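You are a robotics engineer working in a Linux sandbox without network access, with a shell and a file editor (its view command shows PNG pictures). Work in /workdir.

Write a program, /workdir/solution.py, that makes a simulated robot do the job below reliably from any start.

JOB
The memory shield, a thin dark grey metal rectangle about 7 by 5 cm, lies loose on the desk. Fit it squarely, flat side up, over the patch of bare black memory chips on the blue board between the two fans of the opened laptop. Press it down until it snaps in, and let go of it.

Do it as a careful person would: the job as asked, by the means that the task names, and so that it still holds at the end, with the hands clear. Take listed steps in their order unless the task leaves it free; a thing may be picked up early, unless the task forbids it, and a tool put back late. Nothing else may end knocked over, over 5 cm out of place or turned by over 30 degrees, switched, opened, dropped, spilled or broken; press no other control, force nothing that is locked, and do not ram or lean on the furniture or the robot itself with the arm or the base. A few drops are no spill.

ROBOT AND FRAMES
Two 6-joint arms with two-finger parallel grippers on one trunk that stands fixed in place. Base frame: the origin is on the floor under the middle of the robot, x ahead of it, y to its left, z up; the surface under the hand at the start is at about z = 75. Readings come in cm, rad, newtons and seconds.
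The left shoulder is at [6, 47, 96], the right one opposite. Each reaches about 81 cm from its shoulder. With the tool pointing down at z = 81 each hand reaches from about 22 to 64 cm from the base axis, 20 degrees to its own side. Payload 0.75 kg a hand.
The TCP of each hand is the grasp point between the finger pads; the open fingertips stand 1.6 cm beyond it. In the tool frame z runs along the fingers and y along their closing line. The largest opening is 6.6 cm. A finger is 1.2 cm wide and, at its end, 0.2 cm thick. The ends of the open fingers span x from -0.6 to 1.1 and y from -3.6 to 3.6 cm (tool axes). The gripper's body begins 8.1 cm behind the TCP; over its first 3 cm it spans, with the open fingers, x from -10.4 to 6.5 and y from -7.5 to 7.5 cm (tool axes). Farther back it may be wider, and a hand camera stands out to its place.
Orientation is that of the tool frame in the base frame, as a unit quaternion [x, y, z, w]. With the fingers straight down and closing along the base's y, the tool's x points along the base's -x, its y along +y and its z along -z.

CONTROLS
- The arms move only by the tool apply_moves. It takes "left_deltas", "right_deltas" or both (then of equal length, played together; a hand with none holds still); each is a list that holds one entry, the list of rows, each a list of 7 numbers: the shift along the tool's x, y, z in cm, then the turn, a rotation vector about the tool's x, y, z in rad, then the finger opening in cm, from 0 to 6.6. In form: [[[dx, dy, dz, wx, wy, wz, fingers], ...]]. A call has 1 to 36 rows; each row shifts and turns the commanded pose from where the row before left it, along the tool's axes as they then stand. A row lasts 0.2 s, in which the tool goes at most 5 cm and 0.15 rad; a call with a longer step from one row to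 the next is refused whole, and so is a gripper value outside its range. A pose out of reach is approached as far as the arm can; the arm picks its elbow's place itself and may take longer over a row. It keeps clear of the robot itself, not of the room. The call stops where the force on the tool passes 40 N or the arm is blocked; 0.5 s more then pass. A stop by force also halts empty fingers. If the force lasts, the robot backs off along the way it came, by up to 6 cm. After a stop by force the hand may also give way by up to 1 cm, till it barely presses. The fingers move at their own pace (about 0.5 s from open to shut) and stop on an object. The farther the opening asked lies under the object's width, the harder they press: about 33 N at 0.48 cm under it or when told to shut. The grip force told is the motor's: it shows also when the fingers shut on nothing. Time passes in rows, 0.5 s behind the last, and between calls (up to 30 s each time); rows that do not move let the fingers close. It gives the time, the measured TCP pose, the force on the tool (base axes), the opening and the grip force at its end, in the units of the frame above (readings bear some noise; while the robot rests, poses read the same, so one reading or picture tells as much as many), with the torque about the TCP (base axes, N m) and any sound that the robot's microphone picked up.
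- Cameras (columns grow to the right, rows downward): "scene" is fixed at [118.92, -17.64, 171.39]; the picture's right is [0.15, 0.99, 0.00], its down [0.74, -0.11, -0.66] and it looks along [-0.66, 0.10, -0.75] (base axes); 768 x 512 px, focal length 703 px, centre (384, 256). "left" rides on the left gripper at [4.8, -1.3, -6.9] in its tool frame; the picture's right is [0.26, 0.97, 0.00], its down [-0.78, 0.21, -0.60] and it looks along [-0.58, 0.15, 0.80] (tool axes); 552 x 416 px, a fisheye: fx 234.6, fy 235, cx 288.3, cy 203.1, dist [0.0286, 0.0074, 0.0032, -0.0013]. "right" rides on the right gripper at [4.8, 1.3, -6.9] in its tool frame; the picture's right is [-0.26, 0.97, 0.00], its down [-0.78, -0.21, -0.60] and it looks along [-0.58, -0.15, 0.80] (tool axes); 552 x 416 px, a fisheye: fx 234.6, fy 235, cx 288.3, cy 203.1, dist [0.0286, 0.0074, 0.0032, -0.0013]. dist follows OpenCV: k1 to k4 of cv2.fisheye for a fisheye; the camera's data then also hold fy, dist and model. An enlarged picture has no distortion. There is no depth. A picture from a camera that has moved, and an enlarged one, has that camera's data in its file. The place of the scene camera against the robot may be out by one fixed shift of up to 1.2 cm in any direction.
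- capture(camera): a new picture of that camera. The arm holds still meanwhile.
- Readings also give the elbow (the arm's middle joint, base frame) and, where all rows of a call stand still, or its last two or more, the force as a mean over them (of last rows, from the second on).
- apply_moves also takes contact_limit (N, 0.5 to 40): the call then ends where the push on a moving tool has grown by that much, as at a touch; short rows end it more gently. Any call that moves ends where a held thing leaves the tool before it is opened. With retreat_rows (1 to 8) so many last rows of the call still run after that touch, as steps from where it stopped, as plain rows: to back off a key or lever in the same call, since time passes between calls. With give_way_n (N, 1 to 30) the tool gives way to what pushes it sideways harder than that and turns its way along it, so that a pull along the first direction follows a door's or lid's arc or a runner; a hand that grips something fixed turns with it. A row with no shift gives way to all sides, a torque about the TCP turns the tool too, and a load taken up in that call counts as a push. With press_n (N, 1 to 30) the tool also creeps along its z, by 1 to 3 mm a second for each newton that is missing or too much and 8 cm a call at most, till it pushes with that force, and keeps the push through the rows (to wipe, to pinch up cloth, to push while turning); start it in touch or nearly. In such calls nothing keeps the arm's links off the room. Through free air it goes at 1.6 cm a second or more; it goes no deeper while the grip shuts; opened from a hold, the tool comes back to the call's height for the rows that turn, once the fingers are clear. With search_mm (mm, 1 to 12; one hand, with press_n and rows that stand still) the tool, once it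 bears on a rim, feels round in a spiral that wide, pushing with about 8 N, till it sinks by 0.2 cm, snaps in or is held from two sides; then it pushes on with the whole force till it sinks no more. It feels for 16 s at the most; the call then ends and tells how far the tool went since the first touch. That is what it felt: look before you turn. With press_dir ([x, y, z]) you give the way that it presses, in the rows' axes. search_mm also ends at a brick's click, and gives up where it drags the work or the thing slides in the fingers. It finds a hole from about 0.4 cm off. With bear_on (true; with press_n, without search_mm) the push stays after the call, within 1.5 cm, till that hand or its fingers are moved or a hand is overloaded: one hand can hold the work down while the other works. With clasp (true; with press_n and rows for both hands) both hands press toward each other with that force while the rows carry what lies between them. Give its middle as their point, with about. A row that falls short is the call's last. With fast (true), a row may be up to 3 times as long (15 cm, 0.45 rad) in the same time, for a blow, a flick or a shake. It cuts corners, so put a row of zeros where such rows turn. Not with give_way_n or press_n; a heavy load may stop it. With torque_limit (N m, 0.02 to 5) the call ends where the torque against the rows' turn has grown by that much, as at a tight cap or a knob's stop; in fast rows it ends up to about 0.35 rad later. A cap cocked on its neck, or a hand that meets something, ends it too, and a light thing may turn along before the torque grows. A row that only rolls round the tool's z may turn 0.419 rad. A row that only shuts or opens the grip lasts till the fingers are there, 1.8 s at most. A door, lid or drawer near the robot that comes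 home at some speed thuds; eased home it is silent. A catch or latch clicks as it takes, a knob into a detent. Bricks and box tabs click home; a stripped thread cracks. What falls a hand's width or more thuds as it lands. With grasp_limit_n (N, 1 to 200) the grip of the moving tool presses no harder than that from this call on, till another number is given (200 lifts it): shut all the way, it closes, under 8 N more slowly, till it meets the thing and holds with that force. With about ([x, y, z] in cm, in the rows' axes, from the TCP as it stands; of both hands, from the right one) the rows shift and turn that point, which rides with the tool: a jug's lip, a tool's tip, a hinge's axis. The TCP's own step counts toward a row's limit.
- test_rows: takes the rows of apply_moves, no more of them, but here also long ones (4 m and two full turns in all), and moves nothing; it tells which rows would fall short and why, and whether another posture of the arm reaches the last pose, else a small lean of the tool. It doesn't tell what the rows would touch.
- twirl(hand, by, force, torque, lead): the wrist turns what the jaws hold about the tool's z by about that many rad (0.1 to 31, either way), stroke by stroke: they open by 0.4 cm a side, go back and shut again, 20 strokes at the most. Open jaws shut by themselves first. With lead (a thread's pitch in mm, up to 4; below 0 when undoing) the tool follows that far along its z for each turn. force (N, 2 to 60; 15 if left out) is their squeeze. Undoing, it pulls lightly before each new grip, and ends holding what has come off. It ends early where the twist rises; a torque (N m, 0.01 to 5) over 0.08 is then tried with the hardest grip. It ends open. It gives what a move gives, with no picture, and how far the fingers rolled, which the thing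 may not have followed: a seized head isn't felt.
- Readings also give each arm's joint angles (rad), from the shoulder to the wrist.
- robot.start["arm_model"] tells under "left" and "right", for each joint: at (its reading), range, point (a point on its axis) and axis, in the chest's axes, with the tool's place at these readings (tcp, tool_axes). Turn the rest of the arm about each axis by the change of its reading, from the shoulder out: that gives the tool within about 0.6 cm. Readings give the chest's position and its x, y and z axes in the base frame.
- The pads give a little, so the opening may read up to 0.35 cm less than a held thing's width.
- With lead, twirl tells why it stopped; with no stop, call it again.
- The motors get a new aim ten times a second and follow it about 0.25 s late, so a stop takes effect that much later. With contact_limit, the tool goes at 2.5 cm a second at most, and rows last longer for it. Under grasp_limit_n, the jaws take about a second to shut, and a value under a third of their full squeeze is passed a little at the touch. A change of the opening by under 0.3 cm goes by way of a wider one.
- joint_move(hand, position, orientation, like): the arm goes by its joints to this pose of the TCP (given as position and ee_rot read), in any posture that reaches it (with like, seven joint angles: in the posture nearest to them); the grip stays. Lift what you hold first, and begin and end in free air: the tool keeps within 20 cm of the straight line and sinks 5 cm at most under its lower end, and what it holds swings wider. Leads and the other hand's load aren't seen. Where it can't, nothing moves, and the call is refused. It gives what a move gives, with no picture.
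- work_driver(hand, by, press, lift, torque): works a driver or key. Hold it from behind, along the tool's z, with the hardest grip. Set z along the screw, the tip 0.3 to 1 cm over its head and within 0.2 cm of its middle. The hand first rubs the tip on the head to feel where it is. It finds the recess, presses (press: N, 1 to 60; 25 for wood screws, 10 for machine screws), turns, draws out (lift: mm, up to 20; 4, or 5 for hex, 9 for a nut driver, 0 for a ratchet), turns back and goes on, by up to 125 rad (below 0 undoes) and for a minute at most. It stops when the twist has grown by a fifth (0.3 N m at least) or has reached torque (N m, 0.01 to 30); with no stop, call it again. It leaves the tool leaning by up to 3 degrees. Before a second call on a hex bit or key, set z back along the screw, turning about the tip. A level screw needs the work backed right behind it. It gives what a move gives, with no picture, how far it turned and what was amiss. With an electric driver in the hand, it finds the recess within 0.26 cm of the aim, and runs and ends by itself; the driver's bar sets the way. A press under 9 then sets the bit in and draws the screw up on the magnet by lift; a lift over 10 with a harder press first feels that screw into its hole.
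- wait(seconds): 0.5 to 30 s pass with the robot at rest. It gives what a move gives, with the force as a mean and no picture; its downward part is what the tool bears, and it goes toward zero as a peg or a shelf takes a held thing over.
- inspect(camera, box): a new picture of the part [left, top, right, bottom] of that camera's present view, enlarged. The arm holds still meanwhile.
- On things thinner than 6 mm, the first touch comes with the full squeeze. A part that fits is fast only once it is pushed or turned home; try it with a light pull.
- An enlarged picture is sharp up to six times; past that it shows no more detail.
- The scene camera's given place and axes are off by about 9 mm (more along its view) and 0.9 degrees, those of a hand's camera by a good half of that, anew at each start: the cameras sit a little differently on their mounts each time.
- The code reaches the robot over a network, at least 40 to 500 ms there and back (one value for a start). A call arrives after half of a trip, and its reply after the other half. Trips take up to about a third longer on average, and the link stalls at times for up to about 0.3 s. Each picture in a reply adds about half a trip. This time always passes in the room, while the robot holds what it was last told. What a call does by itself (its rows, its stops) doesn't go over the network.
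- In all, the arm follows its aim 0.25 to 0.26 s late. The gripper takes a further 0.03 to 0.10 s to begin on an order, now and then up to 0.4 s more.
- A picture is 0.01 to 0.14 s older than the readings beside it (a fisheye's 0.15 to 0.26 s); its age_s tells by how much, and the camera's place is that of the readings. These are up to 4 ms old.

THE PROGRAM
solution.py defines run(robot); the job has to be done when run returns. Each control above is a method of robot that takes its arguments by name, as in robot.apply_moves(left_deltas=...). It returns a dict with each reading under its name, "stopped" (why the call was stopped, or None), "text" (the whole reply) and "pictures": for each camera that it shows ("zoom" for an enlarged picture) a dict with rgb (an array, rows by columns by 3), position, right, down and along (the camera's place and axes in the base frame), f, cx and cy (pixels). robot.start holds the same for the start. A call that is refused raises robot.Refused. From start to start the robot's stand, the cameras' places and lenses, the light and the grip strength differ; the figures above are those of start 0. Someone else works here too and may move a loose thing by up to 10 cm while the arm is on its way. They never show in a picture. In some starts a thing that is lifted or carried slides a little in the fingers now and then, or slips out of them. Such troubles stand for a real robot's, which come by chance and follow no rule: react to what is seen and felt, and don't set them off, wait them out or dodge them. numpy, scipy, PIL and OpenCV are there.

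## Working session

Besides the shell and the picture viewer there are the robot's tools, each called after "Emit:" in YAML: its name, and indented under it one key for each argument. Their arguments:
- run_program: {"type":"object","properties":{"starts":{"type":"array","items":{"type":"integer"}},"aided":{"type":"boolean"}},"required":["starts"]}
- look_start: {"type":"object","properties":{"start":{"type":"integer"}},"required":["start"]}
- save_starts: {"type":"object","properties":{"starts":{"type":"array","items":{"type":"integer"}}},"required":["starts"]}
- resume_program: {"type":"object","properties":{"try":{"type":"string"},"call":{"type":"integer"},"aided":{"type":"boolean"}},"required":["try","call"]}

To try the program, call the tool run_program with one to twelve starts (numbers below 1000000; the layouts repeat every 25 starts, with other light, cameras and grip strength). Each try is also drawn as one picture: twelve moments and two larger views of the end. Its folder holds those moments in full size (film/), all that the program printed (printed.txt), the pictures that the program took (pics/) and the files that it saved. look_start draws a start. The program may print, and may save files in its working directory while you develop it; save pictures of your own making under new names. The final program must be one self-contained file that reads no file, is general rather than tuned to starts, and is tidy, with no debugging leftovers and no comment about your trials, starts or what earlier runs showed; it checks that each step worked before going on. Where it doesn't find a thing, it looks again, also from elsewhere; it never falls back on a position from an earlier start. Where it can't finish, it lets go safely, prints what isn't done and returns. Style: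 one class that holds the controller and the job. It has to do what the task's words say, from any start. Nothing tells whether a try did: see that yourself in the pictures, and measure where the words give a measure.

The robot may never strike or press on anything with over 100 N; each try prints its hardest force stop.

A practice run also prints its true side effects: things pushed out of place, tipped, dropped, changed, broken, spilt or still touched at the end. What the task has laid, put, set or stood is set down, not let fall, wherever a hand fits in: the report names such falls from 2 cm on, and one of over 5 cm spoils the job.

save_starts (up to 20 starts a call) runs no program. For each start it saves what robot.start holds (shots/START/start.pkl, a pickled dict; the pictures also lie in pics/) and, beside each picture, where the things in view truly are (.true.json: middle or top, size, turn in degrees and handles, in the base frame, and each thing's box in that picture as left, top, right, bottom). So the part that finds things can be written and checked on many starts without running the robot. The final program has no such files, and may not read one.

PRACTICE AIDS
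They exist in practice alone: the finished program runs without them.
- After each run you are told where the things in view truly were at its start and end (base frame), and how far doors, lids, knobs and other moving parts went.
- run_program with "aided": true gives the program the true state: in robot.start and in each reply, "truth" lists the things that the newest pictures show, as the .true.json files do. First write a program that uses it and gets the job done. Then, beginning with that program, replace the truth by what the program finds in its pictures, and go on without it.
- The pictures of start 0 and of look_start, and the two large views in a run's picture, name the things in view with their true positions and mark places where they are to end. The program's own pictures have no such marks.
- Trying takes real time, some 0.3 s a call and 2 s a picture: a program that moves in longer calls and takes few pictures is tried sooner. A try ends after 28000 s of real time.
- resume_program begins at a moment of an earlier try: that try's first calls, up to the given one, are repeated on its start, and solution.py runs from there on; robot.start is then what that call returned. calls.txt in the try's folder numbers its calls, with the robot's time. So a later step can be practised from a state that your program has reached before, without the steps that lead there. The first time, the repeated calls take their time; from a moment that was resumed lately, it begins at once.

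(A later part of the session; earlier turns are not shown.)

```bash
cd /workdir && cat vis.py; cat dev.py inj.py; cat tr.sh
```

```text
from contextlib import suppress
from itertools import product

import cv2
import numpy as np
from scipy.ndimage import gaussian_filter1d, maximum_filter1d
from scipy.optimize import least_squares, lsq_linear
from scipy.spatial.transform import Rotation

DESK_Z = 75.0
BOARD_HEIGHT = 1.13
SHIELD = np.array([3.915, 7.07, 0.41])
CHIP = np.array([1.187, 1.142, 0.11])
CHIP_CENTRES = [(i * 1.581, j * 1.492) for i in (-0.5, 0.5) for j in (-1.5, -0.5, 0.5, 1.5)]


def pose(position=(0, 0, 0), turn=(0, 0, 0)):
    out = np.eye(4)
    out[:3, :3] = Rotation.from_rotvec(turn).as_matrix()
    out[:3, 3] = position
    return out


def apply(frame, points):
    return np.asarray(points, float) @ frame[:3, :3].T + frame[:3, 3]


def turn_of(frame):
    return Rotation.from_matrix(frame[:3, :3]).as_rotvec()


def yaw_of(frame):
    return np.arctan2(frame[1, 0], frame[0, 0])


inv = np.linalg.inv


def camera_pose(pic):
    out = pose(pic["position"])
    out[:3, :3] = Rotation.from_matrix(np.stack([pic["right"], pic["down"], pic["along"]], 1)).as_matrix()
    return out


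def project(pic, points):
    local = apply(inv(camera_pose(pic)), points)
    x, y, z = local[..., 0], local[..., 1], local[..., 2]
    if pic.get("model") == "fisheye":
        radius = np.hypot(x, y) + 1e-9
        angle = np.minimum(np.arctan2(radius, z), 1.6)
        gain = angle * np.polyval([*pic["dist"][::-1], 1], angle ** 2) / radius
    else:
        gain = 1 / np.maximum(z, 1e-3)
    return np.stack([pic["cx"] + pic["f"] * gain * x, pic["cy"] + pic.get("fy", pic["f"]) * gain * y], -1)


def sample(pic, points):
    """Colours seen at a 2-D array of points, and which of them lie in the picture."""
    pixels = project(pic, points).astype(np.float32)
    rgb = pic["rgb"].astype(np.float32)
    seen = ((pixels >= 1) & (pixels <= np.array(rgb.shape[1::-1]) - 2)).all(-1)
    return cv2.remap(rgb, pixels, None, cv2.INTER_LINEAR, borderMode=cv2.BORDER_REPLICATE), seen


def top_view(pic, frame, half, scale):
    """The x-y plane of a frame from above: rows along x, columns along y, origin in the middle."""
    nx, ny = np.round(np.broadcast_to(half, 2) * scale).astype(int)
    x, y = np.mgrid[-nx:nx + 1, -ny:ny + 1] / scale
    return sample(pic, apply(frame, np.stack([x, y, 0 * x], -1)))


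def blueness(rgb):
    return (rgb[..., 2] - rgb[..., 0]) / (rgb[..., 2] + rgb[..., 0] + 20)


def turned(image, angle):
    middle = (np.array(image.shape[1::-1]) - 1) / 2
    return cv2.warpAffine(image, cv2.getRotationMatrix2D(middle, -np.degrees(angle), 1), image.shape[1::-1])


def best_places(image, frame, scale, scorer):
    """Slide and turn a scorer over a top view; gives (score, pose) of its distinct peaks, best first."""
    peaks = []
    for angle in np.radians(np.arange(-90, 90, 3)):
        scores = scorer(turned(image, angle)).astype(np.float32)
        cells = np.argwhere(scores == cv2.dilate(scores, np.ones((21, 21))))
        for cell in cells[np.argsort(-scores[tuple(cells.T)])[:3]]:
            offset = (cell - (np.array(scores.shape) - 1) / 2) / scale
            peaks.append((float(scores[tuple(cell)]), frame @ pose(turn=(0, 0, angle)) @ pose((*offset, 0))))
    places = []
    for score, place in sorted(peaks, key=lambda peak: -peak[0]):
        if all(np.linalg.norm(place[:3, 3] - other[:3, 3]) > 2 for _, other in places):
            places.append((score, place))
    return places


def search_seat(pic, frame, half):
    """The best match of eight dark chips on blue in the plane of a frame, as (score, pose)."""
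    scale = 10
    x, y = np.mgrid[-18:19, -35:36] / scale
    bare = np.ones(x.shape, np.float32)
    for cx, cy in CHIP_CENTRES:
        bare -= np.clip((CHIP[0] / 2 - abs(x - cx)) * scale + 0.5, 0, 1) * np.clip((CHIP[1] / 2 - abs(y - cy)) * scale + 0.5, 0, 1)
    bare = cv2.GaussianBlur(bare, (0, 0), 1.0)

    def scorer(blue):
        match = cv2.matchTemplate(blue, bare, cv2.TM_CCOEFF_NORMED)
        return match * (cv2.matchTemplate(blue, bare / bare.sum(), cv2.TM_CCORR) > 0.12)

    view, seen = top_view(pic, frame, half, scale)
    return best_places(np.maximum(blueness(view), 0) * seen, frame, scale, scorer)[0]


SIDES = np.array([[1, 0, 0], [-1, 0, 0], [0, 1, 0], [0, -1, 0]], float)


def outline(centre, size, count, span=0.85):
    """Points along the four sides of a level rectangle, with their outward normals."""
    along = np.linspace(-span, span, count)[None, :, None] * abs(SIDES[:, None, [1, 0, 2]])
    points = np.asarray(centre) + (SIDES[:, None] + along) * np.array([size[0], size[1], 0]) / 2
    return points, np.broadcast_to(SIDES[:, None], points.shape)


def fit_edges(pic, frame, points, normals, offsets, play=(1, 1, 1, 0.3, 0.3, 0.3)):
    """The pose that puts a model's edge points where they were seen, and what is left over at each."""
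    sights = apply(frame, points + normals * offsets[:, None])

    def misses(change):
        back = inv(frame @ pose(change[:3], change[3:]))
        eye, sight = apply(back, pic["position"]), apply(back, sights)
        hits = eye + (sight - eye) * ((points[:, 2] - eye[2]) / (sight[:, 2] - eye[2]))[:, None]
        return ((hits - points) * normals).sum(1)

    change = np.zeros(6)
    for spread in (0.2, 0.05, 0.02, 0.01):
        weights = 1 / np.hypot(spread, misses(change)) if change.any() else 1 / spread
        change = least_squares(lambda c: np.r_[misses(c) * weights, c / play], change, method="lm").x
    return frame @ pose(change[:3], change[3:]), misses(change)


def fit_seat(pic, seat):
    """Refine the seat's pose on the outlines of the eight chips; gives it and the share of edges that agree."""
    parts = [outline((x, y, CHIP[2]), CHIP, 7, 0.75) for x, y in CHIP_CENTRES]
    points, normals = (np.concatenate([part[k].reshape(-1, 3) for part in parts]) for k in (0, 1))
    for reach in (0.25, 0.2, 0.12, 0.08):
        steps = np.arange(-reach, reach, 0.005)
        colours, seen = sample(pic, apply(seat, points[:, None] + normals[:, None] * steps[:, None]))
        rise = gaussian_filter1d(blueness(colours), 4, axis=1, order=1, mode="nearest")
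        found = seen.all(1) & (rise.max(1) > 0.004)
        if found.mean() < 0.4:
            return seat, 0.0
        seat, misses = fit_edges(pic, seat, points[found], normals[found], steps[rise.argmax(1)][found])
    return seat, float((abs(misses) < 0.025).sum() / len(points))


def shades(rgb):
    """Brightness and two hue channels on a log scale, so that shade and exposure matter little."""
    red, green, blue = np.moveaxis(np.log(rgb + 12), -1, 0)
    return np.stack([(red + green + blue) / 3, 2 * (red - blue), 2 * green - red - blue], -1)


def search_shield(pic, frame, half):
    """The best smooth grey rectangle of the shield's size in the plane of a frame."""
    scale = 10
    view, seen = top_view(pic, frame, half, scale)
    tones = cv2.GaussianBlur(shades(view), (0, 0), 0.7)
    width, length = np.round(SHIELD[:2] * scale).astype(int)

    def scorer(image):
        rough = [np.linalg.norm(np.roll(image[..., :3], 1, axis) - np.roll(image[..., :3], -1, axis), axis=2) for axis in (0, 1)]
        sides = []
        for axis, gap, run in ((0, width, length), (1, length, width)):
            edge = cv2.blur(np.clip(rough[axis] - rough[1 - axis], 0, 0.3) * image[..., 3], (run, 1) if axis == 0 else (1, run))
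            edge = cv2.dilate(edge, np.ones((3, 3)))
            sides += [np.roll(edge, shift, axis) for shift in (gap // 2, -(gap // 2))]
        inner = (length - 8, width - 8)
        hue = np.hypot(image[..., 1], image[..., 2])
        flaws = cv2.blur(np.minimum(np.hypot(*rough), 0.3) + 0.3 * hue + (1 - image[..., 3]), inner)
        return np.mean(sides, 0) + np.min(sides, 0) - flaws

    return best_places(np.dstack([tones, seen]).astype(np.float32), frame, scale, scorer)


def trace_side(pic, shield, points, normal, reach):
    """Offsets of the innermost sharp straight edge near one side of the shield, and where it shows."""
    step = 0.01
    steps = np.arange(-reach - 0.1, reach + 0.1, step)
    spread = np.linspace(-0.5, 0.5, 5)[:, None] * (points[1] - points[0])
    strip = points[:, None, None] + spread[:, None] + normal * steps[:, None]
    colours, seen = sample(pic, apply(shield, strip.reshape(-1, len(steps), 3)))
    tones = shades(colours.reshape(len(points), 5, -1, 3).mean(1))
    slope = np.linalg.norm(gaussian_filter1d(tones, 1.5, axis=1, order=1), axis=2) / step
    slope *= seen.reshape(len(points), 5, -1).all(1)
    sharp = np.clip(slope - gaussian_filter1d(slope, 10, axis=1), 0, None)
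    support = sharp / (sharp + 0.7)
    rows, share = np.arange(len(points)), np.linspace(-1, 1, len(points))
    middles = np.arange(10, len(steps) - 10)
    skews = np.arange(-0.7 * reach, 0.7 * reach, step) / step
    lines = np.clip(np.round(middles[:, None, None] + skews[:, None] * share).astype(int), 3, len(steps) - 4)
    scores = support[rows, lines].mean(2)
    best = scores.max(1)
    peaks = np.flatnonzero((best >= maximum_filter1d(best, 5)) & (best > 0.8 * best.max()))
    if not len(peaks):
        return np.zeros(len(points)), np.zeros(len(points), bool)
    near = lines[peaks[0], scores[peaks[0]].argmax()][:, None] + np.arange(-3, 4)
    weights = sharp[rows[:, None], near] ** 2 + 1e-9
    return (steps[near] * weights).sum(1) / weights.sum(1), weights.max(1) > 0.3 ** 2


def fit_shield(pic, shield, reaches=(0.5, 0.25, 0.12), play=(1, 1, 1, 0.2, 0.2, 0.3)):
    """Refine the pose of the shield's top face; gives it and each side's share of edge that agrees."""
    points, normals = outline((0, 0, 0), SHIELD, 30, 0.92)
    agree = np.zeros(points.shape[:2], bool)
    for reach in reaches:
        offsets, found = map(np.array, zip(*(trace_side(pic, shield, p, n[0], reach) for p, n in zip(points, normals))))
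        if found.mean() < 0.3:
            return shield, np.zeros(4)
        shield, misses = fit_edges(pic, shield, points[found], normals[found], offsets[found], play)
        agree[:] = False
        agree[found] = abs(misses) < 0.025
    return shield, agree.mean(1)


MAP_SCALE, MAP_HALF, PATCH = 40, np.array([5, 11]), 14


def board_map(pic, seat):
    view, seen = top_view(pic, seat, MAP_HALF, MAP_SCALE)
    return cv2.GaussianBlur(view.mean(2), (0, 0), 0.8), blueness(view), seen


def learn_board(pic, seat):
    """Small patches of the blue board around the seat, with their places in the seat's frame."""
    grey, blue, seen = board_map(pic, seat)
    size = (2 * PATCH + 1,) * 2
    usable = (cv2.blur((blue > 0.15).astype(np.float32), size) > 0.3) & (cv2.erode(seen.astype(np.uint8), np.ones(size), borderValue=0) > 0)
    corners = cv2.goodFeaturesToTrack(grey, 300, 0.02, PATCH, mask=usable.astype(np.uint8), blockSize=9)
    cells = np.zeros((0, 2), int) if corners is None else corners[:, 0, ::-1].astype(int)
    return [(cell, grey[cell[0] - PATCH:cell[0] + PATCH + 1, cell[1] - PATCH:cell[1] + PATCH + 1]) for cell in cells]


def match_patch(grey, cell, patch, reach):
    low = np.maximum(cell - PATCH - reach, 0)
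    window = grey[low[0]:cell[0] + PATCH + reach + 1, low[1]:cell[1] + PATCH + reach + 1]
    scores = cv2.matchTemplate(window, patch, cv2.TM_CCOEFF_NORMED)
    row, column = np.unravel_index(scores.argmax(), scores.shape)
    if scores.max() < 0.75 or not (0 < row < scores.shape[0] - 1 and 0 < column < scores.shape[1] - 1):
        return np.full(2, np.nan)
    lines = np.array([scores[row - 1:row + 2, column], scores[row, column - 1:column + 2]])
    return low + PATCH + (row, column) + (lines[:, 2] - lines[:, 0]) / (4 * lines[:, 1] - 2 * lines[:, 0] - 2 * lines[:, 2] + 1e-9)


def fit_board(pic, seat, patches):
    """Refine the seat's pose on the learnt patches, with the chips hidden; gives it and how many agree."""
    cells = np.array([cell for cell, _ in patches])
    for reach in (50, 10, 4):
        grey = board_map(pic, seat)[0]
        shifts = (np.array([match_patch(grey, cell, patch, reach) for cell, patch in patches]) - cells) / MAP_SCALE
        company = np.linalg.norm(shifts[:, None] - shifts, axis=2) < 0.25
        found = company[company.sum(1).argmax()]
        if found.sum() < 12:
            return seat, 0
        points = np.repeat(np.c_[cells[found] / MAP_SCALE - MAP_HALF, np.zeros(found.sum())], 2, 0)
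        seat, misses = fit_edges(pic, seat, points, np.tile(np.eye(3)[:2], (found.sum(), 1)), shifts[found].ravel(), (1, 1, 1, 0.01, 0.01, 0.1))
    return seat, int((np.hypot(misses[::2], misses[1::2]) < 0.03).sum())


import pickle, functools
np.set_printoptions(suppress=True, precision=2, linewidth=200)
LOG = []


def show(T):
    return f"{T[:3,3].round(2)}{np.degrees(turn_of(T)).round(1)}"


def _wrap(name, after=None, before=None):
    f = getattr(ShieldFitter, name)
    def g(self, *a, **k):
        if before: before(self, *a, **k)
        r = f(self, *a, **k)
        if after: after(self, r, *a, **k)
        return r
    setattr(ShieldFitter, name, g)


def _play(s, r, aims, **k):
    rep = s.state
    extra = [l for l in rep['text'].split('\n') if not l.startswith(('left_', 'right_', 'time', 'chest', 'right joints', 'left joints', 'stops so far'))]
    print(f"   t{rep['time_s']} n{len(aims)} lag", s.aim[:3, 3] - s.tool()[:3, 3], 'at', rep['right_position'], 'F', rep['right_force'], 'w', rep['right_grip_width'], rep['right_finger_force'], extra or '')


_wrap('play', _play)
for _n in 'find_board find_shield push_clear pick lay press check let_go touch_down'.split():
    _wrap(_n, before=lambda s, *a, _n=_n, **k: print('==', _n))
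_wrap('watch_shield', lambda s, r, *a, **k: print('  shield/seat', show(inv(s.seat) @ s.shield), 'tips/shield', show(inv(s.shield) @ s.tips()), 'tipz', (inv(s.seat) @ s.tips())[2, 3].round(2)))
_wrap('pick', lambda s, r, *a: print('  hand corr', show(inv(HAND) @ s.hand)))
_wrap('find_board', lambda s, r: print('  seat', show(s.seat), 'tips', show(inv(s.seat) @ s.tips()), len(s.patches), 'droop', np.degrees(s.droop)))


def _fn(name, fmt):
    f = globals()[name]
    def g(*a, **k):
        r = f(*a, **k); LOG.append((name, a, k, r)); print('    ', name, fmt(r)); return r
    globals()[name] = g


_fn('fit_shield', lambda r: r[1])
_fn('fit_seat', lambda r: round(r[1], 2))
_fn('fit_board', lambda r: r[1])
_fn('search_seat', lambda r: (round(r[0], 2), show(r[1])))
_fn('search_shield', lambda r: [(round(s, 2), show(p)) for s, p in r[:3]])


def _truth(rep):
    t = rep.get('truth') or []
    t = t.get('things', []) if isinstance(t, dict) else t
    t = {e['name']: e for e in t}
    return t


def _cap(name):
    def g(self, *a, **k):
        rep = getattr(self._r, name)(*a, **k)
        t = _truth(rep)
        if 'memory shield' in t and 'opened laptop' in t:
            s, l = t['memory shield'], t['opened laptop']
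            print('      TRUE', np.array(s['centre']) - np.array(l['centre']) - (-8.2, 1.0, 0), s.get('yaw'), 'tilt', s.get('tilt'), 'laptop', l['centre'])
        return rep
    return g


class _Spy:
    def __init__(self, r): self._r = r
    def __getattr__(self, n): return getattr(self._r, n)
    capture = _cap('capture')
    inspect = _cap('inspect')


def run(robot):
    if 'inject' in globals(): inject(robot)
    try:
        ShieldFitter(_Spy(robot)).work()
    finally:
        pickle.dump(LOG, open('log.pkl', 'wb'))
        print(" " * 2500 + "end")


def inject(robot):
    rng = np.random.default_rng(int(abs(sum(robot.start['left_position']) * 100)))
    x, y, yaw = rng.uniform(*XR), rng.uniform(-1, 0.5), rng.uniform(-0.12, 0.12)
    lay = ShieldFitter.lay
    def dropping(self):
        ShieldFitter.lay = lay
        print('INJECT drop at', round(x, 2), round(y, 2), round(yaw, 2))
        self.go(self.seat @ pose((x, y, 2.5), (0, 0, yaw)), self.shield)
        self.shield = self.tips() @ self.held
        self.set_fingers(5.0)
        self.go(above(self.seat, 2.6), self.shield)
        self.set_fingers(GRIP)
        lay(self)
    ShieldFitter.lay = dropping
for d in runs/$1*; do echo "--- $d"; sed -n '/INJECT/,$p' $d/printed.txt | grep -E "TRUE|^==|Setback" | grep -vE "touch_down|find_|let_go" | sed -E 's/laptop.*//; s/TRUE//; s/tilt //' | uniq | tr -s ' ' | tr '\n' '|' | cut -c1-${2:-900}; echo; done
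```

```bash
cd /workdir && ls runs | tail -15; sed -n 55,80p runs/027_start0/calls.txt | cut -c1-220; grep -n -E 'INJECT|Setback|heard|==' runs/027_start0/printed.txt | head -30 | cut -c1-200
```

```text
025_start17
026_start0
026_start1
026_start18
026_start19
026_start20
026_start22
026_start3
026_start4
027_start0
027_start1
027_start18
027_start22
027_start5
027_start8
55 102.6 s apply_moves
56 103.9 s apply_moves
57 105.2 s apply_moves
58 106.4 s apply_moves
59 107.7 s apply_moves
60 108.0 s inspect
61 110.5 s apply_moves
62 110.8 s inspect
63 113.3 s apply_moves
64 113.7 s inspect
65 116.3 s apply_moves
66 116.7 s inspect
67 119.3 s apply_moves
68 119.7 s inspect
69 122.2 s apply_moves
70 122.6 s inspect
71 125.8 s apply_moves
72 126.1 s inspect
73 128.5 s apply_moves
74 128.8 s inspect
75 131.2 s apply_moves
76 131.6 s inspect
77 133.8 s apply_moves
78 134.2 s inspect
79 136.4 s apply_moves
80 136.8 s inspect
1:== find_board
17:== find_shield
30:== pick
39:== touch_down
57:INJECT drop at 0.03 0.42 0.01
62:== lay
66:Setback: the shield is not between the fingers.
67:== let_go
71:== find_board
76:== find_shield
90:== press
102:== touch_down
181:== touch_down
260:== touch_down
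339:== touch_down
407:Setback: the shield did not snap in.
408:== let_go
411:== find_board
416:== find_shield
430:== press
442:== touch_down
520:== touch_down
600:== touch_down
679:== touch_down
749:Setback: the shield did not snap in.
750:== let_go
753:== find_board
758:== find_shield
772:== press
784:== touch_down
```

```bash
cd /workdir && sed -n 88,181p runs/027_start0/printed.txt | grep -vE 'fit_board|fit_shield' | cut -c1-170
```

```text
  shield/seat [-0.02  0.35  0.52][ 0.1 -0.6  0.1] tips/shield [-0.21 -0.17  4.29][-0.7  0.9  0.2] tipz 4.81
== press
   t92.9 n3 lag [-0.08 -0.12 -0.22] at [48.77, -7.39, 82.97] F [-7.3, -6.9, 0.4] w 2.16 0.1 
      TRUE [0.  0.4 0.2] -90.0 tilt 0 laptop [56.9, -7.0, 76.1]
  shield/seat [-0.02  0.37  0.52][ 0.  -0.4  0.1] tips/shield [-0.09  0.1   4.18][-0.3  0.7  0.1] tipz 4.7
   t97.0 n8 lag [-0.02 -0.24 -0.69] at [48.87, -7.34, 80.1] F [-2.6, -1.1, 5.3] w 2.16 0.0 
      TRUE [0.  0.4 0.2] -90.0 tilt 0 laptop [56.9, -7.0, 76.1]
  shield/seat [-0.02  0.37  0.49][ 0.  -0.2  0.2] tips/shield [-0.03  0.12  1.29][-0.8  0.8  0.1] tipz 1.78
   t100.0 n3 lag [ 0.09 -0.23 -0.45] at [48.82, -7.46, 78.98] F [-13.6, -10.4, 3.1] w 2.16 0.1 
== touch_down
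   t101.3 n2 lag [ 0.01 -0.21 -0.66] at [48.9, -7.48, 78.95] F [-6.6, -4.4, 5.2] w 2.16 0.1 
   t102.6 n2 lag [-0.03 -0.23 -0.68] at [48.94, -7.46, 78.72] F [-10.1, -7.9, 6.0] w 2.16 0.0 
   t103.9 n2 lag [-0.1  -0.29 -0.92] at [49.01, -7.4, 78.71] F [3.5, 2.2, 7.3] w 2.17 0.0 
   t105.2 n2 lag [-0.11 -0.31 -1.15] at [49.03, -7.38, 78.69] F [-3.2, -2.7, 8.7] w 2.17 0.0 
   t106.4 n2 lag [-0.14 -0.33 -1.4 ] at [49.06, -7.36, 78.69] F [-9.5, -7.8, 10.3] w 2.17 0.0 
   t107.7 n2 lag [-0.21 -0.38 -1.64] at [49.13, -7.31, 78.69] F [-6.2, -5.1, 13.2] w 2.17 0.0 
      TRUE [0.1 0.5 0.2] -90.0 tilt 0 laptop [56.9, -7.0, 76.1]
  shield/seat [0.1  0.49 0.45][0.  0.1 0. ] tips/shield [ 0.06  0.03 -0.09][-0.2  0.2  0.3] tipz 0.35
   t110.5 n2 lag [-0.28 -0.75 -1.62] at [49.16, -7.23, 78.67] F [15.4, 13.2, 13.9] w 2.17 0.0 
      TRUE [0.1 0.6 0.2] -90.0 tilt 0 laptop [56.9, -7.0, 76.1]
  shield/seat [0.11 0.56 0.44][0.  0.1 0.2] tips/shield [ 0.05  0.05 -0.09][-0.   0.2  0.4] tipz 0.35
   t113.3 n2 lag [-0.31 -1.06 -1.66] at [49.14, -7.22, 78.68] F [19.5, 17.8, 11.4] w 2.17 0.1 
      TRUE [0.1 0.6 0.2] -90.0 tilt 0 laptop [56.9, -7.0, 76.1]
  shield/seat [0.08 0.58 0.44][ 0.   0.4 -0. ] tips/shield [ 0.07  0.08 -0.09][ 0.6 -0.5  0.6] tipz 0.35
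   t116.3 n2 lag [-0.29 -1.2  -1.63] at [49.1, -7.38, 78.66] F [20.7, 19.8, 10.2] w 2.17 0.2 
      TRUE [0.  0.5 0.2] -90.0 tilt 0 laptop [56.9, -7.0, 76.1]
  shield/seat [0.05 0.47 0.44][ 0.1 -0.1  0.3] tips/shield [ 0.07  0.03 -0.09][ 0.8 -0.1  0.2] tipz 0.35
   t119.3 n2 lag [-0.25 -1.36 -1.65] at [49.04, -7.52, 78.67] F [15.7, 16.4, 8.9] w 2.17 0.1 
      TRUE [0.  0.3 0.2] -90.0 tilt 0 laptop [56.9, -7.0, 76.1]
  shield/seat [-0.    0.3   0.44][ 0.  -0.4  0.7] tips/shield [ 0.05  0.09 -0.09][0.9 0.2 0.1] tipz 0.35
   t122.2 n2 lag [-0.25 -1.34 -1.68] at [49.05, -7.84, 78.71] F [21.6, 21.9, 9.9] w 2.17 0.1 
      TRUE [0.  0.  0.2] -90.0 tilt 0 laptop [56.9, -7.0, 76.1]
  shield/seat [0.   0.02 0.48][0.  0.  0.6] tips/shield [ 0.07  0.   -0.09][ 1.1 -0.2 -0.4] tipz 0.39
   t125.8 n5 lag [-0.26 -1.35 -2.44] at [49.05, -7.85, 78.71] F [6.5, 9.9, 15.5] w 2.16 0.1 
      TRUE [0.  0.  0.2] -90.0 tilt 0 laptop [56.9, -7.0, 76.1]
  shield/seat [0.01 0.01 0.48][0.  0.  0.6] tips/shield [ 0.07 -0.01 -0.08][ 1.3 -0.2 -0.6] tipz 0.4
   t128.5 n1 lag [-0.29 -1.36 -2.43] at [49.07, -7.86, 78.7] F [14.0, 14.6, 16.6] w 2.16 0.1 
      TRUE [0.  0.  0.2] -90.0 tilt 0 laptop [56.9, -7.0, 76.1]
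  shield/seat [-0.    0.01  0.49][ 0.  -0.5  0.5] tips/shield [ 0.08 -0.02 -0.08][ 1.2  0.4 -1. ] tipz 0.4
   t131.2 n1 lag [-0.3  -1.36 -2.43] at [49.08, -7.87, 78.69] F [14.1, 13.6, 16.3] w 2.17 0.1 
      TRUE [0.  0.  0.2] -90.0 tilt 0 laptop [56.9, -7.0, 76.1]
  shield/seat [0.01 0.01 0.49][ 0.  -0.3  0.6] tips/shield [ 0.1  -0.04 -0.1 ][ 1.3  0.2 -1.5] tipz 0.38
   t133.8 n1 lag [-0.31 -1.37 -2.44] at [49.08, -7.88, 78.69] F [13.8, 13.4, 17.2] w 2.17 0.5 
      TRUE [0.  0.  0.2] -90.0 tilt 0 laptop [56.9, -7.0, 76.1]
  shield/seat [0.   0.01 0.49][ 0.  -0.6  0.5] tips/shield [ 0.1  -0.04 -0.09][ 1.3  0.4 -1.9] tipz 0.4
   t136.4 n1 lag [-0.33 -1.37 -2.44] at [49.09, -7.89, 78.69] F [13.2, 12.1, 16.6] w 2.21 0.5 
      TRUE [0.  0.  0.2] -90.0 tilt 0 laptop [56.9, -7.0, 76.1]
  shield/seat [0.01 0.01 0.49][ 0.  -0.6  0.7] tips/shield [ 0.11 -0.05 -0.09][ 1.3  0.5 -2.5] tipz 0.4
   t139.1 n1 lag [-0.36 -1.37 -2.44] at [49.1, -7.91, 78.69] F [13.6, 12.5, 17.4] w 2.2 0.8 
      TRUE [0.  0.  0.2] -90.0 tilt 0 laptop [56.9, -7.0, 76.1]
  shield/seat [0.01 0.01 0.48][ 0.  -0.1  0.6] tips/shield [ 0.15 -0.07 -0.07][ 1.4  0.  -3.1] tipz 0.41
   t141.7 n1 lag [-0.38 -1.35 -2.43] at [49.11, -7.94, 78.68] F [14.1, 13.8, 17.4] w 2.2 1.2 
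   t143.5 n4 lag [-0.21 -0.39 -1.65] at [49.11, -7.93, 78.7] F [-8.6, -7.7, 12.9] w 2.21 1.0 
   t146.6 n11 lag [ 0.01 -0.11 -0.39] at [48.89, -8.21, 80.44] F [-20.0, -14.4, 1.9] w 2.18 0.0 
      TRUE [0.  0.  0.2] -90.0 tilt 0 laptop [56.9, -7.0, 76.1]
  shield/seat [0.01 0.01 0.51][0.  0.2 0.7] tips/shield [-0.02 -0.4   1.61][ 0.8  0.4 -4.3] tipz 2.12
   t149.6 n3 lag [ 0.03  0.05 -0.44] at [48.82, -7.97, 79.67] F [-18.5, -15.8, 2.8] w 2.18 0.1 
      TRUE [0.  0.  0.2] -90.0 tilt 0 laptop [56.9, -7.0, 76.1]
  shield/seat [0.01 0.01 0.5 ][ 0.  -0.   0.7] tips/shield [-0.17 -0.12  0.87][ 0.7 -0.1 -0.4] tipz 1.37
   t152.7 n3 lag [ 0.09  0.1  -0.38] at [48.89, -7.89, 79.14] F [-17.5, -15.5, 3.8] w 2.18 0.0 
== touch_down
```

```bash
cd /workdir && cat > solution.py <<'EOF'
def run(robot):
    s = robot.start
    print([k for k in s.keys()])
    print(s['text'][:1500])
    print(s.get('truth'))
    r = robot.inspect(camera="right", box=[200,120,420,340])
    print(list(r.keys())); print(r['text'][:600])
    r = robot.wait(seconds=1)
    print(list(r.keys())); print(r['text'][-400:])
EOF
ls runs/027_start0 | head; grep -rn "heard" runs/02[5-7]*/printed.txt | cut -c1-260 | head -20
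```

```text
calls.txt
film
film.png
log.pkl
pics
printed.txt
solution.py
runs/025_start12/printed.txt:245:   t226.7 n2 lag [-0.17 -0.09 -0.86] at [43.43, -0.85, 78.05] F [-13.9, -16.5, 5.8] w 2.18 0.2 ['heard: snap']
runs/025_start13/printed.txt:168:   t134.9 n2 lag [-0.43 -0.04 -0.88] at [43.98, -1.82, 78.22] F [-15.3, -17.1, 3.8] w 2.19 0.3 ['heard: snap']
runs/025_start14/printed.txt:174:   t159.3 n2 lag [-0.02 -0.17 -0.7 ] at [43.88, -1.74, 78.28] F [-13.3, -14.9, 7.0] w 2.19 0.1 ['heard: snap']
runs/025_start15/printed.txt:181:   t150.2 n2 lag [-0.42 -0.   -0.76] at [43.92, -2.06, 78.11] F [-11.5, -15.2, 7.6] w 2.16 0.1 ['heard: snap']
runs/025_start16/printed.txt:247:   t214.9 n2 lag [-0.03 -0.08 -0.67] at [43.5, -0.76, 78.16] F [-10.3, -14.0, 5.2] w 2.2 0.0 ['heard: snap']
runs/025_start17/printed.txt:183:   t145.1 n2 lag [-0.39 -0.09 -0.93] at [43.72, -0.83, 78.21] F [-9.4, -12.4, 6.4] w 2.18 0.0 ['heard: snap']
runs/026_start0/printed.txt:178:   t156.4 n2 lag [-0.12 -0.26 -0.99] at [49.03, -7.71, 78.74] F [-9.9, -8.5, 6.9] w 2.16 0.2 ['heard: snap']
runs/026_start1/printed.txt:167:   t122.1 n2 lag [-0.11 -0.62 -2.67] at [38.72, -1.1, 78.38] F [-0.7, -1.5, 6.8] w 2.23 0.0 ['heard: snap']
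runs/026_start18/printed.txt:132:   t97.7 n2 lag [-1.34 -0.22 -1.61] at [43.77, -1.81, 78.58] F [13.8, 9.6, 11.5] w 2.12 0.0 ['heard: snap']
runs/026_start18/printed.txt:134:   t101.5 n12 lag [-0.14  0.01 -0.42] at [42.53, -2.08, 80.69] F [-15.6, -17.8, 1.3] w 2.19 0.1 ['heard: pop']
runs/026_start19/printed.txt:172:   t125.5 n2 lag [-0.41 -0.22 -0.96] at [43.66, -1.33, 78.54] F [-19.4, -20.6, 5.3] w 2.2 0.2 ['heard: snap']
runs/026_start20/printed.txt:167:   t139.6 n2 lag [-0.09  0.   -0.9 ] at [43.92, -1.86, 78.66] F [-5.9, -9.7, 6.7] w 2.21 0.1 ['heard: snap']
runs/026_start22/printed.txt:142:   t104.7 n2 lag [-1.08  0.31 -1.5 ] at [43.96, -0.79, 78.25] F [-15.9, -23.7, 12.0] w 2.17 0.0 ['heard: snap']
runs/026_start3/printed.txt:107:   t96.7 n2 lag [-0.14 -0.09 -0.64] at [48.75, -6.26, 78.26] F [-18.2, -15.2, 6.9] w 2.19 0.1 ['heard: snap']
runs/026_start4/printed.txt:177:   t134.6 n2 lag [-0.31 -0.04 -0.9 ] at [38.83, -0.72, 78.32] F [-2.5, -2.9, 8.8] w 2.17 0.0 ['heard: snap']
runs/027_start1/printed.txt:197:   t144.6 n2 lag [-0.43 -1.12 -1.66] at [38.59, -1.37, 78.33] F [12.6, 20.2, 10.1] w 2.19 0.0 ['heard: snap']
runs/027_start18/printed.txt:107:   t85.7 n2 lag [-0.05 -0.11 -0.68] at [43.81, -1.76, 78.65] F [-11.9, -11.7, 6.2] w 2.18 0.1 ['heard: snap']
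runs/027_start18/printed.txt:113:   t93.2 n11 lag [-0.09  0.01 -0.48] at [43.82, -1.92, 80.26] F [-15.9, -15.0, 2.1] w 2.18 0.0 ['heard: pop']
runs/027_start18/printed.txt:128:   t101.9 n2 lag [-0.31 -0.09 -0.97] at [43.67, -1.51, 78.59] F [-1.0, -2.7, 7.6] w 2.18 0.2 ['heard: snap']
runs/027_start22/printed.txt:162:   t111.3 n2 lag [-1.82  0.37 -1.56] at [43.76, -1.0, 78.24] F [17.7, 8.3, 13.0] w 2.17 0.1 ['heard: snap']
```

Emit:
resume_program:
  try: "027_start0"
  call: 69
  aided: true

```text
start 0: the program ran to its end; ended at 121 s after 2 calls; force stops 0; side effects: memory shield is still touched; picture: runs/028_start0/film.png
truly, at the start (base frame, cm): opened laptop middle [56.9, -7.0, 76.1], turned 90.0 degrees; memory shield middle [40.0, -7.0, 75.2], turned -90.0 degrees; right laptop fan middle [50.0, 5.7, 76.4], turned to -0.0 degrees (shut 0.0, open 360.0); left laptop fan middle [50.1, -15.8, 76.4], turned to -0.0 degrees (shut 0.0, open 360.0); wireless card middle [54.1, -16.7, 76.2], turned 90.0 degrees; opened laptop's lid middle [57.0, -7.0, 75.2], turned to -0.0 degrees (shut 0.0, open 130.0); touchpad module middle [63.8, -5.1, 76.0], turned 90.0 degrees; laptop battery middle [44.7, -44.4, 75.3], turned -166.0 degrees
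truly, at the end (base frame, cm): opened laptop middle [56.9, -7.0, 76.1], turned 90.0 degrees; memory shield middle [48.7, -6.0, 76.3], turned -89.0 degrees; left laptop fan middle [50.1, -15.8, 76.4], turned to 0.0 degrees (shut 0.0, open 360.0); opened laptop's lid middle [57.0, -7.0, 75.2], turned to -0.0 degrees (shut 0.0, open 130.0); wireless card middle [54.1, -16.7, 76.2], turned 90.0 degrees; tiny screw middle [60.3, -9.4, 75.9], turned 90.0 degrees; right laptop fan middle [50.0, 5.7, 76.4], turned to 0.0 degrees (shut 0.0, open 360.0); tiny screw middle [60.3, -0.7, 75.9], turned 90.0 degrees; touchpad module middle [63.8, -5.1, 76.0], turned 90.0 degrees; tiny screw middle [67.4, -9.4, 75.9], turned 90.0 degrees; precision screwdriver middle [80.0, -11.5, 75.9], turned -90.0 degrees; screwdriver's swivel cap middle [80.0, -4.3, 75.9], turned to -0.0 degrees (shut 0.0, open 360.0); hinge cover middle [77.3, 13.5, 75.3], turned -85.0 degrees; laptop battery middle [44.7, -44.4, 75.3], turned -166.0 degrees; grey parts tray middle [74.4, -39.5, 75.9], turned -90.0 degrees; drive's plug middle [49.7, -52.1, 75.4], turned -180.0 degrees
truly, parts that move: right laptop fan turns from 0 (shut) to 360 (open) degrees: -0 at the start, -0 to -0 on the way, 0 at the end; left laptop fan turns from 0 (shut) to 360 (open) degrees: -0 at the start, -0 to -0 on the way, 0 at the end; opened laptop's lid turns from 0 (shut) to 130 (open) degrees: -0 at the start, -0 to -0 on the way, -0 at the end; screwdriver's swivel cap turns from 0 (shut) to 360 (open) degrees: -0 at the start, -0 to -0 on the way, -0 at the end
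now': 0.0, 'shut_open': [0.0, 360.0]}, {'name': "opened laptop's lid", 'centre': [57.0, -7.0, 75.2], 'handles': [[68.2, -7.0, 75.2]], 'moves': 'turns', 'axis': [0.0, 1.0, 0.0], 'pivot': [45.7, -7.0, 75.5], 'now': -0.0, 'shut_open': [0.0, 130.0]}, {'name': 'wireless card', 'centre': [54.1, -16.7, 76.2], 'size': [1.5, 2.5, 0.2], 'yaw': 90.0, 'tilt': 0, 'foot_top_z': [76.1, 76.4]}, {'name': 'right laptop fan', 'centre': [50.0, 5.7, 76.4], 'moves': 'turns', 'axis': [0.0, 0.0, 1.0], 'pivot': [50.0, 5.7, 76.3], 'now': 0.0, 'shut_open': [0.0, 360.0]}, {'name': 'touchpad module', 'centre': [63.8, -5.1, 76.0], 'size': [9.8, 8.0, 0.2], 'yaw': 90.0, 'tilt': 0, 'foot_top_z': [75.9, 76.1]}, {'name': 'precision screwdriver', 'centre': [80.0, -11.5, 75.9], 'size': [13.5, 1.8, 1.9], 'yaw': -90.0, 'tilt': 0, 'foot_top_z': [75.0, 76.9]}, {'name': "screwdriver's swivel cap", 'centre': [80.0, -4.3, 75.9], 'moves': 'turns', 'axis': [0.0, -1.0, 0.0], 'pivot': [80.0, -4.3, 75.9], 'now': -0.0, 'shut_open': [0.0, 360.0]}, {'name': 'hinge cover', 'centre': [77.3, 13.5, 75.3], 'size': [1.3, 1.6, 0.7], 'yaw': -85.0, 'tilt': 0, 'foot_top_z': [75.0, 75.7]}, {'name': 'laptop battery', 'centre': [44.7, -44.4, 75.3], 'size': [28.1, 12.2, 0.6], 'yaw': -166.0, 'tilt': 0, 'foot_top_z': [75.0, 75.6]}, {'name': 'grey parts tray', 'centre': [74.4, -39.5, 75.9], 'size': [10.4, 8.0, 1.8], 'yaw': -90.0, 'tilt': 0, 'foot_top_z': [75.0, 76.8]}, {'name': "drive's plug", 'centre': [49.7, -52.1, 75.4], 'size': [3.5, 1.0, 0.8], 'yaw': -180.0, 'tilt': 0, 'foot_top_z': [75.0, 75.8]}]
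['stopped', 'text', '2.05 times; it has an f, cx and cy of its own', 'truth', 'pictures']
2.05 times; it has an f, cx and cy of its own
['stopped', 'text', 'time_s', 'left_position', 'left_ee_rot', 'left_force', 'left_mean force', 'left_torque', 'left_grip_width', 'left_finger_force', 'left_joint angles', 'left_elbow', 'right_position', 'right_ee_rot', 'right_force', 'right_mean force', 'right_torque', 'right_grip_width', 'right_finger_force', 'right_joint angles', 'right_elbow', 'chest position', 'chest axes', 'truth', 'pictures']
_ee_rot: [0.686, 0.718, 0.06, -0.102]
right_force: [2.8, 4.8, 8.3]
right_mean force: [2.08, 5.33, 8.4]
right_torque: [0.2, -0.36, -0.04]
right_grip_width: 2.13
right_finger_force: 0.0
right_joint angles: [0.661, 0.96, 0.0, 0.96, 0.243, 1.143, 2.094]
right_elbow: [28.2, -29.88, 108.58]
chest position: [-0.02, 0.01, 96.01]
chest axes: [[1.0, 0.0, 0.0001], [0.0, 1.0, -0.0001], [-0.0001, 0.0001, 1.0]]
```

```bash
cd /workdir && head -30 runs/028_start0/printed.txt | cut -c1-300; cat runs/028_start0/calls.txt | tail -5; ls runs/028_start0/pics
```

```text
['stopped', 'text', 'time_s', 'left_position', 'left_ee_rot', 'left_force', 'left_torque', 'left_grip_width', 'left_finger_force', 'left_joint angles', 'left_elbow', 'right_position', 'right_ee_rot', 'right_force', 'right_torque', 'right_grip_width', 'right_finger_force', 'right_joint angles', 'righ
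time_s: 118.7
left_position: [27.83, 30.05, 104.05]
left_ee_rot: [0.0, 1.0, 0.001, -0.002]
left_force: [0.2, 0.2, -0.4]
left_torque: [0.04, 0.02, 0.01]
left_grip_width: 6.61
left_finger_force: 0.1
left_joint angles: [0.658, -0.267, 0.0, 1.92, 0.002, 1.494, 0.658]
left_elbow: [4.25, 48.28, 126.45]
right_position: [49.02, -7.86, 78.69]
right_ee_rot: [0.684, 0.719, 0.062, -0.102]
right_force: [13.6, 13.1, 9.4]
right_torque: [0.16, -0.28, 0.03]
right_grip_width: 2.13
right_finger_force: 0.1
right_joint angles: [0.663, 0.96, 0.0, 0.96, 0.244, 1.14, 2.089]
right_elbow: [28.2, -29.88, 108.58]
right joints allow a turn about the tool's z of: [0.873, -5.061]
chest position: [-0.03, 0.01, 96.01]
chest axes: [[1.0, 0.0, 0.0002], [0.0, 1.0, -0.0001], [-0.0002, 0.0001, 1.0]]
heard: snap
[{'name': 'opened laptop', 'centre': [56.9, -7.0, 76.1], 'size': [32.5, 22.6, 1.0], 'yaw': 90.0, 'tilt': 0, 'foot_top_z': [75.6, 76.6]}, {'name': 'memory shield', 'centre': [48.7, -5.9, 76.3], 'size': [7.1, 3.9, 0.4], 'yaw': -89.0, 'tilt': 0, 'foot_top_z': [76.1, 76.5]}, {'name': 'left laptop fan', 
['stopped', 'text', '2.05 times; it has an f, cx and cy of its own', 'truth', 'pictures']
2.05 times; it has an f, cx and cy of its own
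['stopped', 'text', 'time_s', 'left_position', 'left_ee_rot', 'left_force', 'left_mean force', 'left_torque', 'left_grip_width', 'left_finger_force', 'left_joint angles', 'left_elbow', 'right_position', 'right_ee_rot', 'right_force', 'right_mean force', 'right_torque', 'right_grip_width', 'right_fin
_ee_rot: [0.686, 0.718, 0.06, -0.102]
right_force: [2.8, 4.8, 8.3]
right_mean force: [2.08, 5.33, 8.4]
right_torque: [0.2, -0.36, -0.04]
67 116.1 s apply_moves
68 116.4 s inspect
69 118.7 s apply_moves
70 119.1 s inspect
71 121.1 s wait
088_zoom.json
088_zoom.png
```

```bash
cd /workdir && sed -n 92,140p runs/027_start18/printed.txt | grep -vE 'fit_board|fit_shield' | cut -c1-150; echo; for d in runs/02[0-7]* runs/01[5-9]*; do a=$(sed -n '/== lay/,/== press/p' $d/printed.txt | grep shield/seat | tail -1 | sed -E 's/.*shield\/seat \[([^]]*)\].*tips\/shield.*/\1/' | awk '{print $3}'); b=$(sed -n '/== check/,$p' $d/printed.txt | grep shield/seat | tail -1 | sed -E 's/.*shield\/seat \[([^]]*)\]\[([^]]*)\].*tips\/shield.*/\1 \2/' | tr -s ' '); [ -n "$b" ] && echo -n "$a>$b | "; done
```

```text
   t76.2 n3 lag [ 0.07  0.1  -0.41] at [43.61, -1.94, 83.01] F [-13.3, -14.7, 2.8] w 2.18 0.0 
      TRUE [ 0.2 -0.1  0.4] -92.0 tilt 0 laptop [51.9, -2.0, 76.1]
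  shield/seat [ 0.18 -0.15  0.68][ 0.1 -0.  -1.9] tips/shield [-0.03 -0.    4.17][-0.4  0.2 -0. ] tipz 4.85
   t79.6 n8 lag [ 0.04  0.07 -0.28] at [43.72, -1.89, 79.56] F [-17.2, -18.4, 3.4] w 2.18 0.1 
      TRUE [ 0.2 -0.1  0.4] -92.0 tilt 0 laptop [51.9, -2.0, 76.1]
  shield/seat [ 0.17 -0.14  0.63][ 0.1  0.2 -2.2] tips/shield [0.01 0.06 0.73][-1.6  0.4  0.6] tipz 1.36
   t81.8 n2 lag [-0.12 -0.12 -0.6 ] at [43.88, -1.75, 79.56] F [2.0, 2.4, 5.3] w 2.18 0.1 
== touch_down
   t82.7 n2 lag [-0.1  -0.11 -0.67] at [43.86, -1.76, 79.39] F [-0.7, -0.1, 5.2] w 2.18 0.0 
   t83.7 n2 lag [-0.12 -0.13 -0.67] at [43.88, -1.74, 79.14] F [2.7, 3.5, 5.7] w 2.18 0.1 
   t84.7 n2 lag [-0.08 -0.07 -0.63] at [43.84, -1.8, 78.85] F [-5.6, -6.2, 4.8] w 2.18 0.0 
   t85.7 n2 lag [-0.05 -0.11 -0.68] at [43.81, -1.76, 78.65] F [-11.9, -11.7, 6.2] w 2.18 0.1 ['heard: snap']
   t86.7 n2 lag [-0.07 -0.16 -0.9 ] at [43.83, -1.71, 78.62] F [-10.2, -8.8, 7.6] w 2.18 0.0 
   t87.7 n2 lag [-0.15 -0.27 -1.15] at [43.91, -1.6, 78.63] F [-17.6, -18.3, 8.5] w 2.18 0.1 
   t88.7 n2 lag [-0.16 -0.29 -1.37] at [43.92, -1.58, 78.6] F [-16.3, -16.2, 10.7] w 2.18 0.1 
   t89.7 n2 lag [-0.17 -0.29 -1.62] at [43.94, -1.57, 78.6] F [-16.3, -17.4, 13.8] w 2.18 0.1 
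   t90.5 n1 lag [-0.27 -0.41 -1.82] at [44.0, -1.5, 78.6] F [-8.3, -9.6, 15.0] w 2.18 0.0 
   t93.2 n11 lag [-0.09  0.01 -0.48] at [43.82, -1.92, 80.26] F [-15.9, -15.0, 2.1] w 2.18 0.0 ['heard: pop']
      TRUE [0.  0.  0.2] -92.0 tilt 0 laptop [51.9, -2.0, 76.1]
  shield/seat [0.03 0.02 0.53][ 0.1  0.9 -1.6] tips/shield [ 0.24 -0.11  1.54][-1.3  0.3 -0.4] tipz 2.06
   t95.6 n3 lag [-0.23  0.18 -0.54] at [43.71, -1.94, 79.6] F [-12.2, -14.3, 4.0] w 2.18 0.0 
      TRUE [0.  0.  0.2] -92.0 tilt 0 laptop [51.9, -2.0, 76.1]
  shield/seat [0.03 0.02 0.52][ 0.1  0.7 -1.4] tips/shield [ 0.12 -0.15  0.86][-1.7  0.7 -0.3] tipz 1.38
   t97.9 n2 lag [-0.39 -0.07 -0.69] at [43.75, -1.54, 79.3] F [4.2, 3.9, 4.8] w 2.18 0.0 
== touch_down
   t98.9 n2 lag [-0.35 -0.11 -0.81] at [43.71, -1.49, 79.18] F [2.9, 1.9, 4.9] w 2.18 0.0 
   t99.9 n2 lag [-0.33 -0.08 -0.79] at [43.69, -1.52, 78.91] F [3.1, 3.2, 4.0] w 2.18 0.1 
   t100.9 n2 lag [-0.28 -0.05 -0.75] at [43.64, -1.55, 78.62] F [-0.4, -1.3, 5.0] w 2.18 0.1 
   t101.9 n2 lag [-0.31 -0.09 -0.97] at [43.67, -1.51, 78.59] F [-1.0, -2.7, 7.6] w 2.18 0.2 ['heard: snap']
   t102.8 n2 lag [-0.37 -0.17 -1.22] at [43.73, -1.43, 78.59] F [1.1, 1.1, 10.2] w 2.19 0.1 
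   t103.8 n2 lag [-0.37 -0.17 -1.45] at [43.74, -1.43, 78.58] F [-10.1, -10.6, 11.2] w 2.19 0.6 
   t104.9 n2 lag [-0.45 -0.27 -1.7 ] at [43.82, -1.33, 78.58] F [1.9, 0.1, 14.6] w 2.21 0.4 
   t105.7 n1 lag [-0.49 -0.31 -1.89] at [43.82, -1.33, 78.57] F [-16.6, -18.9, 13.5] w 2.21 0.5 
   t108.5 n11 lag [-0.27 -0.15 -0.74] at [43.6, -1.49, 80.42] F [3.4, 3.3, 5.1] w 2.18 0.0 
   t110.1 n3 lag [-0.17 -0.09 -0.43] at [43.5, -1.55, 80.11] F [-10.1, -10.6, 3.4] w 6.56 0.0 
== check
      TRUE [0.  0.  0.2] -91.0 tilt 0 laptop [51.9, -2.0, 76.1]
  shield/seat [0.   0.03 0.54][ 0.1  0.6 -1.4] tips/shield [-0.07  0.24  1.37][-1.3  0.   0.2] tipz 1.92
The shield is snapped in over the memory chips.

0.54>0.02 0.01 0.53 0.2 0.4 0.5 | 0.51>-0. 0.04 0.54 0.1 -0.7 1.3 | 0.63>0.01 0.02 0.55 0.1 0.6 0.1 | 0.61>0.01 0.03 0.52 0.1 -0.2 0.1 | 0.6>0.01 0.03 0.51 0.1 -0.1 0.5 | 0.6>0.01 0.02 0.52 0. 0.3 0.5 | 0.59>0.01 0.03 0.5 0.1 0.5 0.1 | 0.62>0.01 0.03 0.53 0.1 -0.2 0.3 | 0.63>0.01 0.03 0.56 0.1 0.3 0.  | 0.59>0.02 0.03 0.5 0. -0.1 0.1 | 0.58>0.03 0.04 0.51 0.1 0.2 0.9 | 0.6>0.01 0.02 0.51 -0. 0.1 0.5 | 0.58>0.01 0.03 0.5 0.1 0.1 0.1 | 0.58>0.01 0.03 0.49 0.1 0.6 0.  | 0.59>0.02 0.04 0.48 0.1 0. 0.3 | 0.6>0.01 0.02 0.52 0.1 -0.1 0.2 | 0.61>0. 0.03 0.53 0.1 -0.4 0.5 | 0.6>0. 0.02 0.5 0.1 -0.1 0.3 | 0.6>0.01 0.01 0.5 0.1 0.3 -0.2 | 0.6>0.01 0.03 0.53 0.1 0.4 0.2 | 0.6>0. 0.03 0.51 0.1 0. 0.3 | 0.57>0. 0.02 0.47 0. 0.1 0.1 | 0.6>0.01 0.02 0.52 -0. 0. 0. | 0.6>-0. 0.02 0.52 0.1 -0.2 0.4 | 0.57>0.06 0.05 0.53 0.1 -0.1 2.5 | 0.61>0.02 0.04 0.52 0.1 -0.2 0.2 | 0.61>0.03 0.04 0.53 0.1 -0.3 0.4 | 0.57>0.01 0.05 0.53 0.1 -0.4 0.5 | 0.68>0.01 0.03 0.51 0.1 -0.1 1.3 | 0.59>0.01 0.02 0.51 0.1 -0.2 0.2 | 0.55>-0. 0.02 0.51 0.1 0.2 0.5 | 0.71>0. 0.03 0.54 0.1 0.6 -1.4 | 0.6>0.02 0.03 0.52 0.1 0.7 -0.8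 | 0.63>0.01 0.03 0.54 0.1 0.8 -0.1 | 0.54>0.01 0.03 0.52 0.1 0.1 -0.6 | 1.13>0.01 0.02 0.51 -0. -0. 0.7 | 1.06>-0. 0.02 0.51 0.1 0. 0.2 | 1.14>0.01 0.02 0.52 0.1 0. -0.1 | 1.2>0.01 0.02 0.51 0.1 0. -0.3 | 0.97>0.01 0.03 0.56 0.1 -0. 0.  | 1.>0. 0.02 0.51 0. -0.1 1.1 | 1.4>0.01 0.02 0.5 0.1 0. 0.1 | 1.38>0.01 0.03 0.51 0.1 0.1 -0.1 | 1.34>0.01 0.02 0.53 0. 0. -0.3 | 1.44>0.01 0.02 0.51 0.1 -0. 0.1 | 1.25>0. 0.02 0.49 0.1 0. 0.1 | 1.03>0.02 0.04 0.53 0.1 -0. 0.4 | 0.99>0.01 0.02 0.53 0.1 -0. 0.7 | 1.15>0.01 0.02 0.52 0.1 -0. 0.6 | 1.35>-0. 0.03 0.54 0.1 0. 0.1 | 1.06>-0. 0.03 0.51 0.1 -0. -0.2 | 1.12>-0. 0.02 0.47 0. 0. 0.3 | 1.13>-0.01 0.03 0.55 0.1 0. -0.1 | 1.19>0.01 0.03 0.52 0.1 0. 0.5 | 1.1>0.02 0.04 0.54 0.1 -0. 1.2 | 1.26>0.03 0.04 0.54 0.1 -0. 0.8 | 1.2>0.01 0.01 0.48 -0. -0. 0.3 | 0.92>0.01 0.02 0.49 0.1 -0. 0.3 | 0.68>0.01 0.02 0.52 0.1 0.5 -1.  | 0.63>-0. 0.03 0.55 0.1 0. 0.  | 0.62>0.01 0.02 0.53 0.1 -0.1 -0.1 | 0.7>0.01 0.03 0.51 0.1 -0.5 0.1 | 
```

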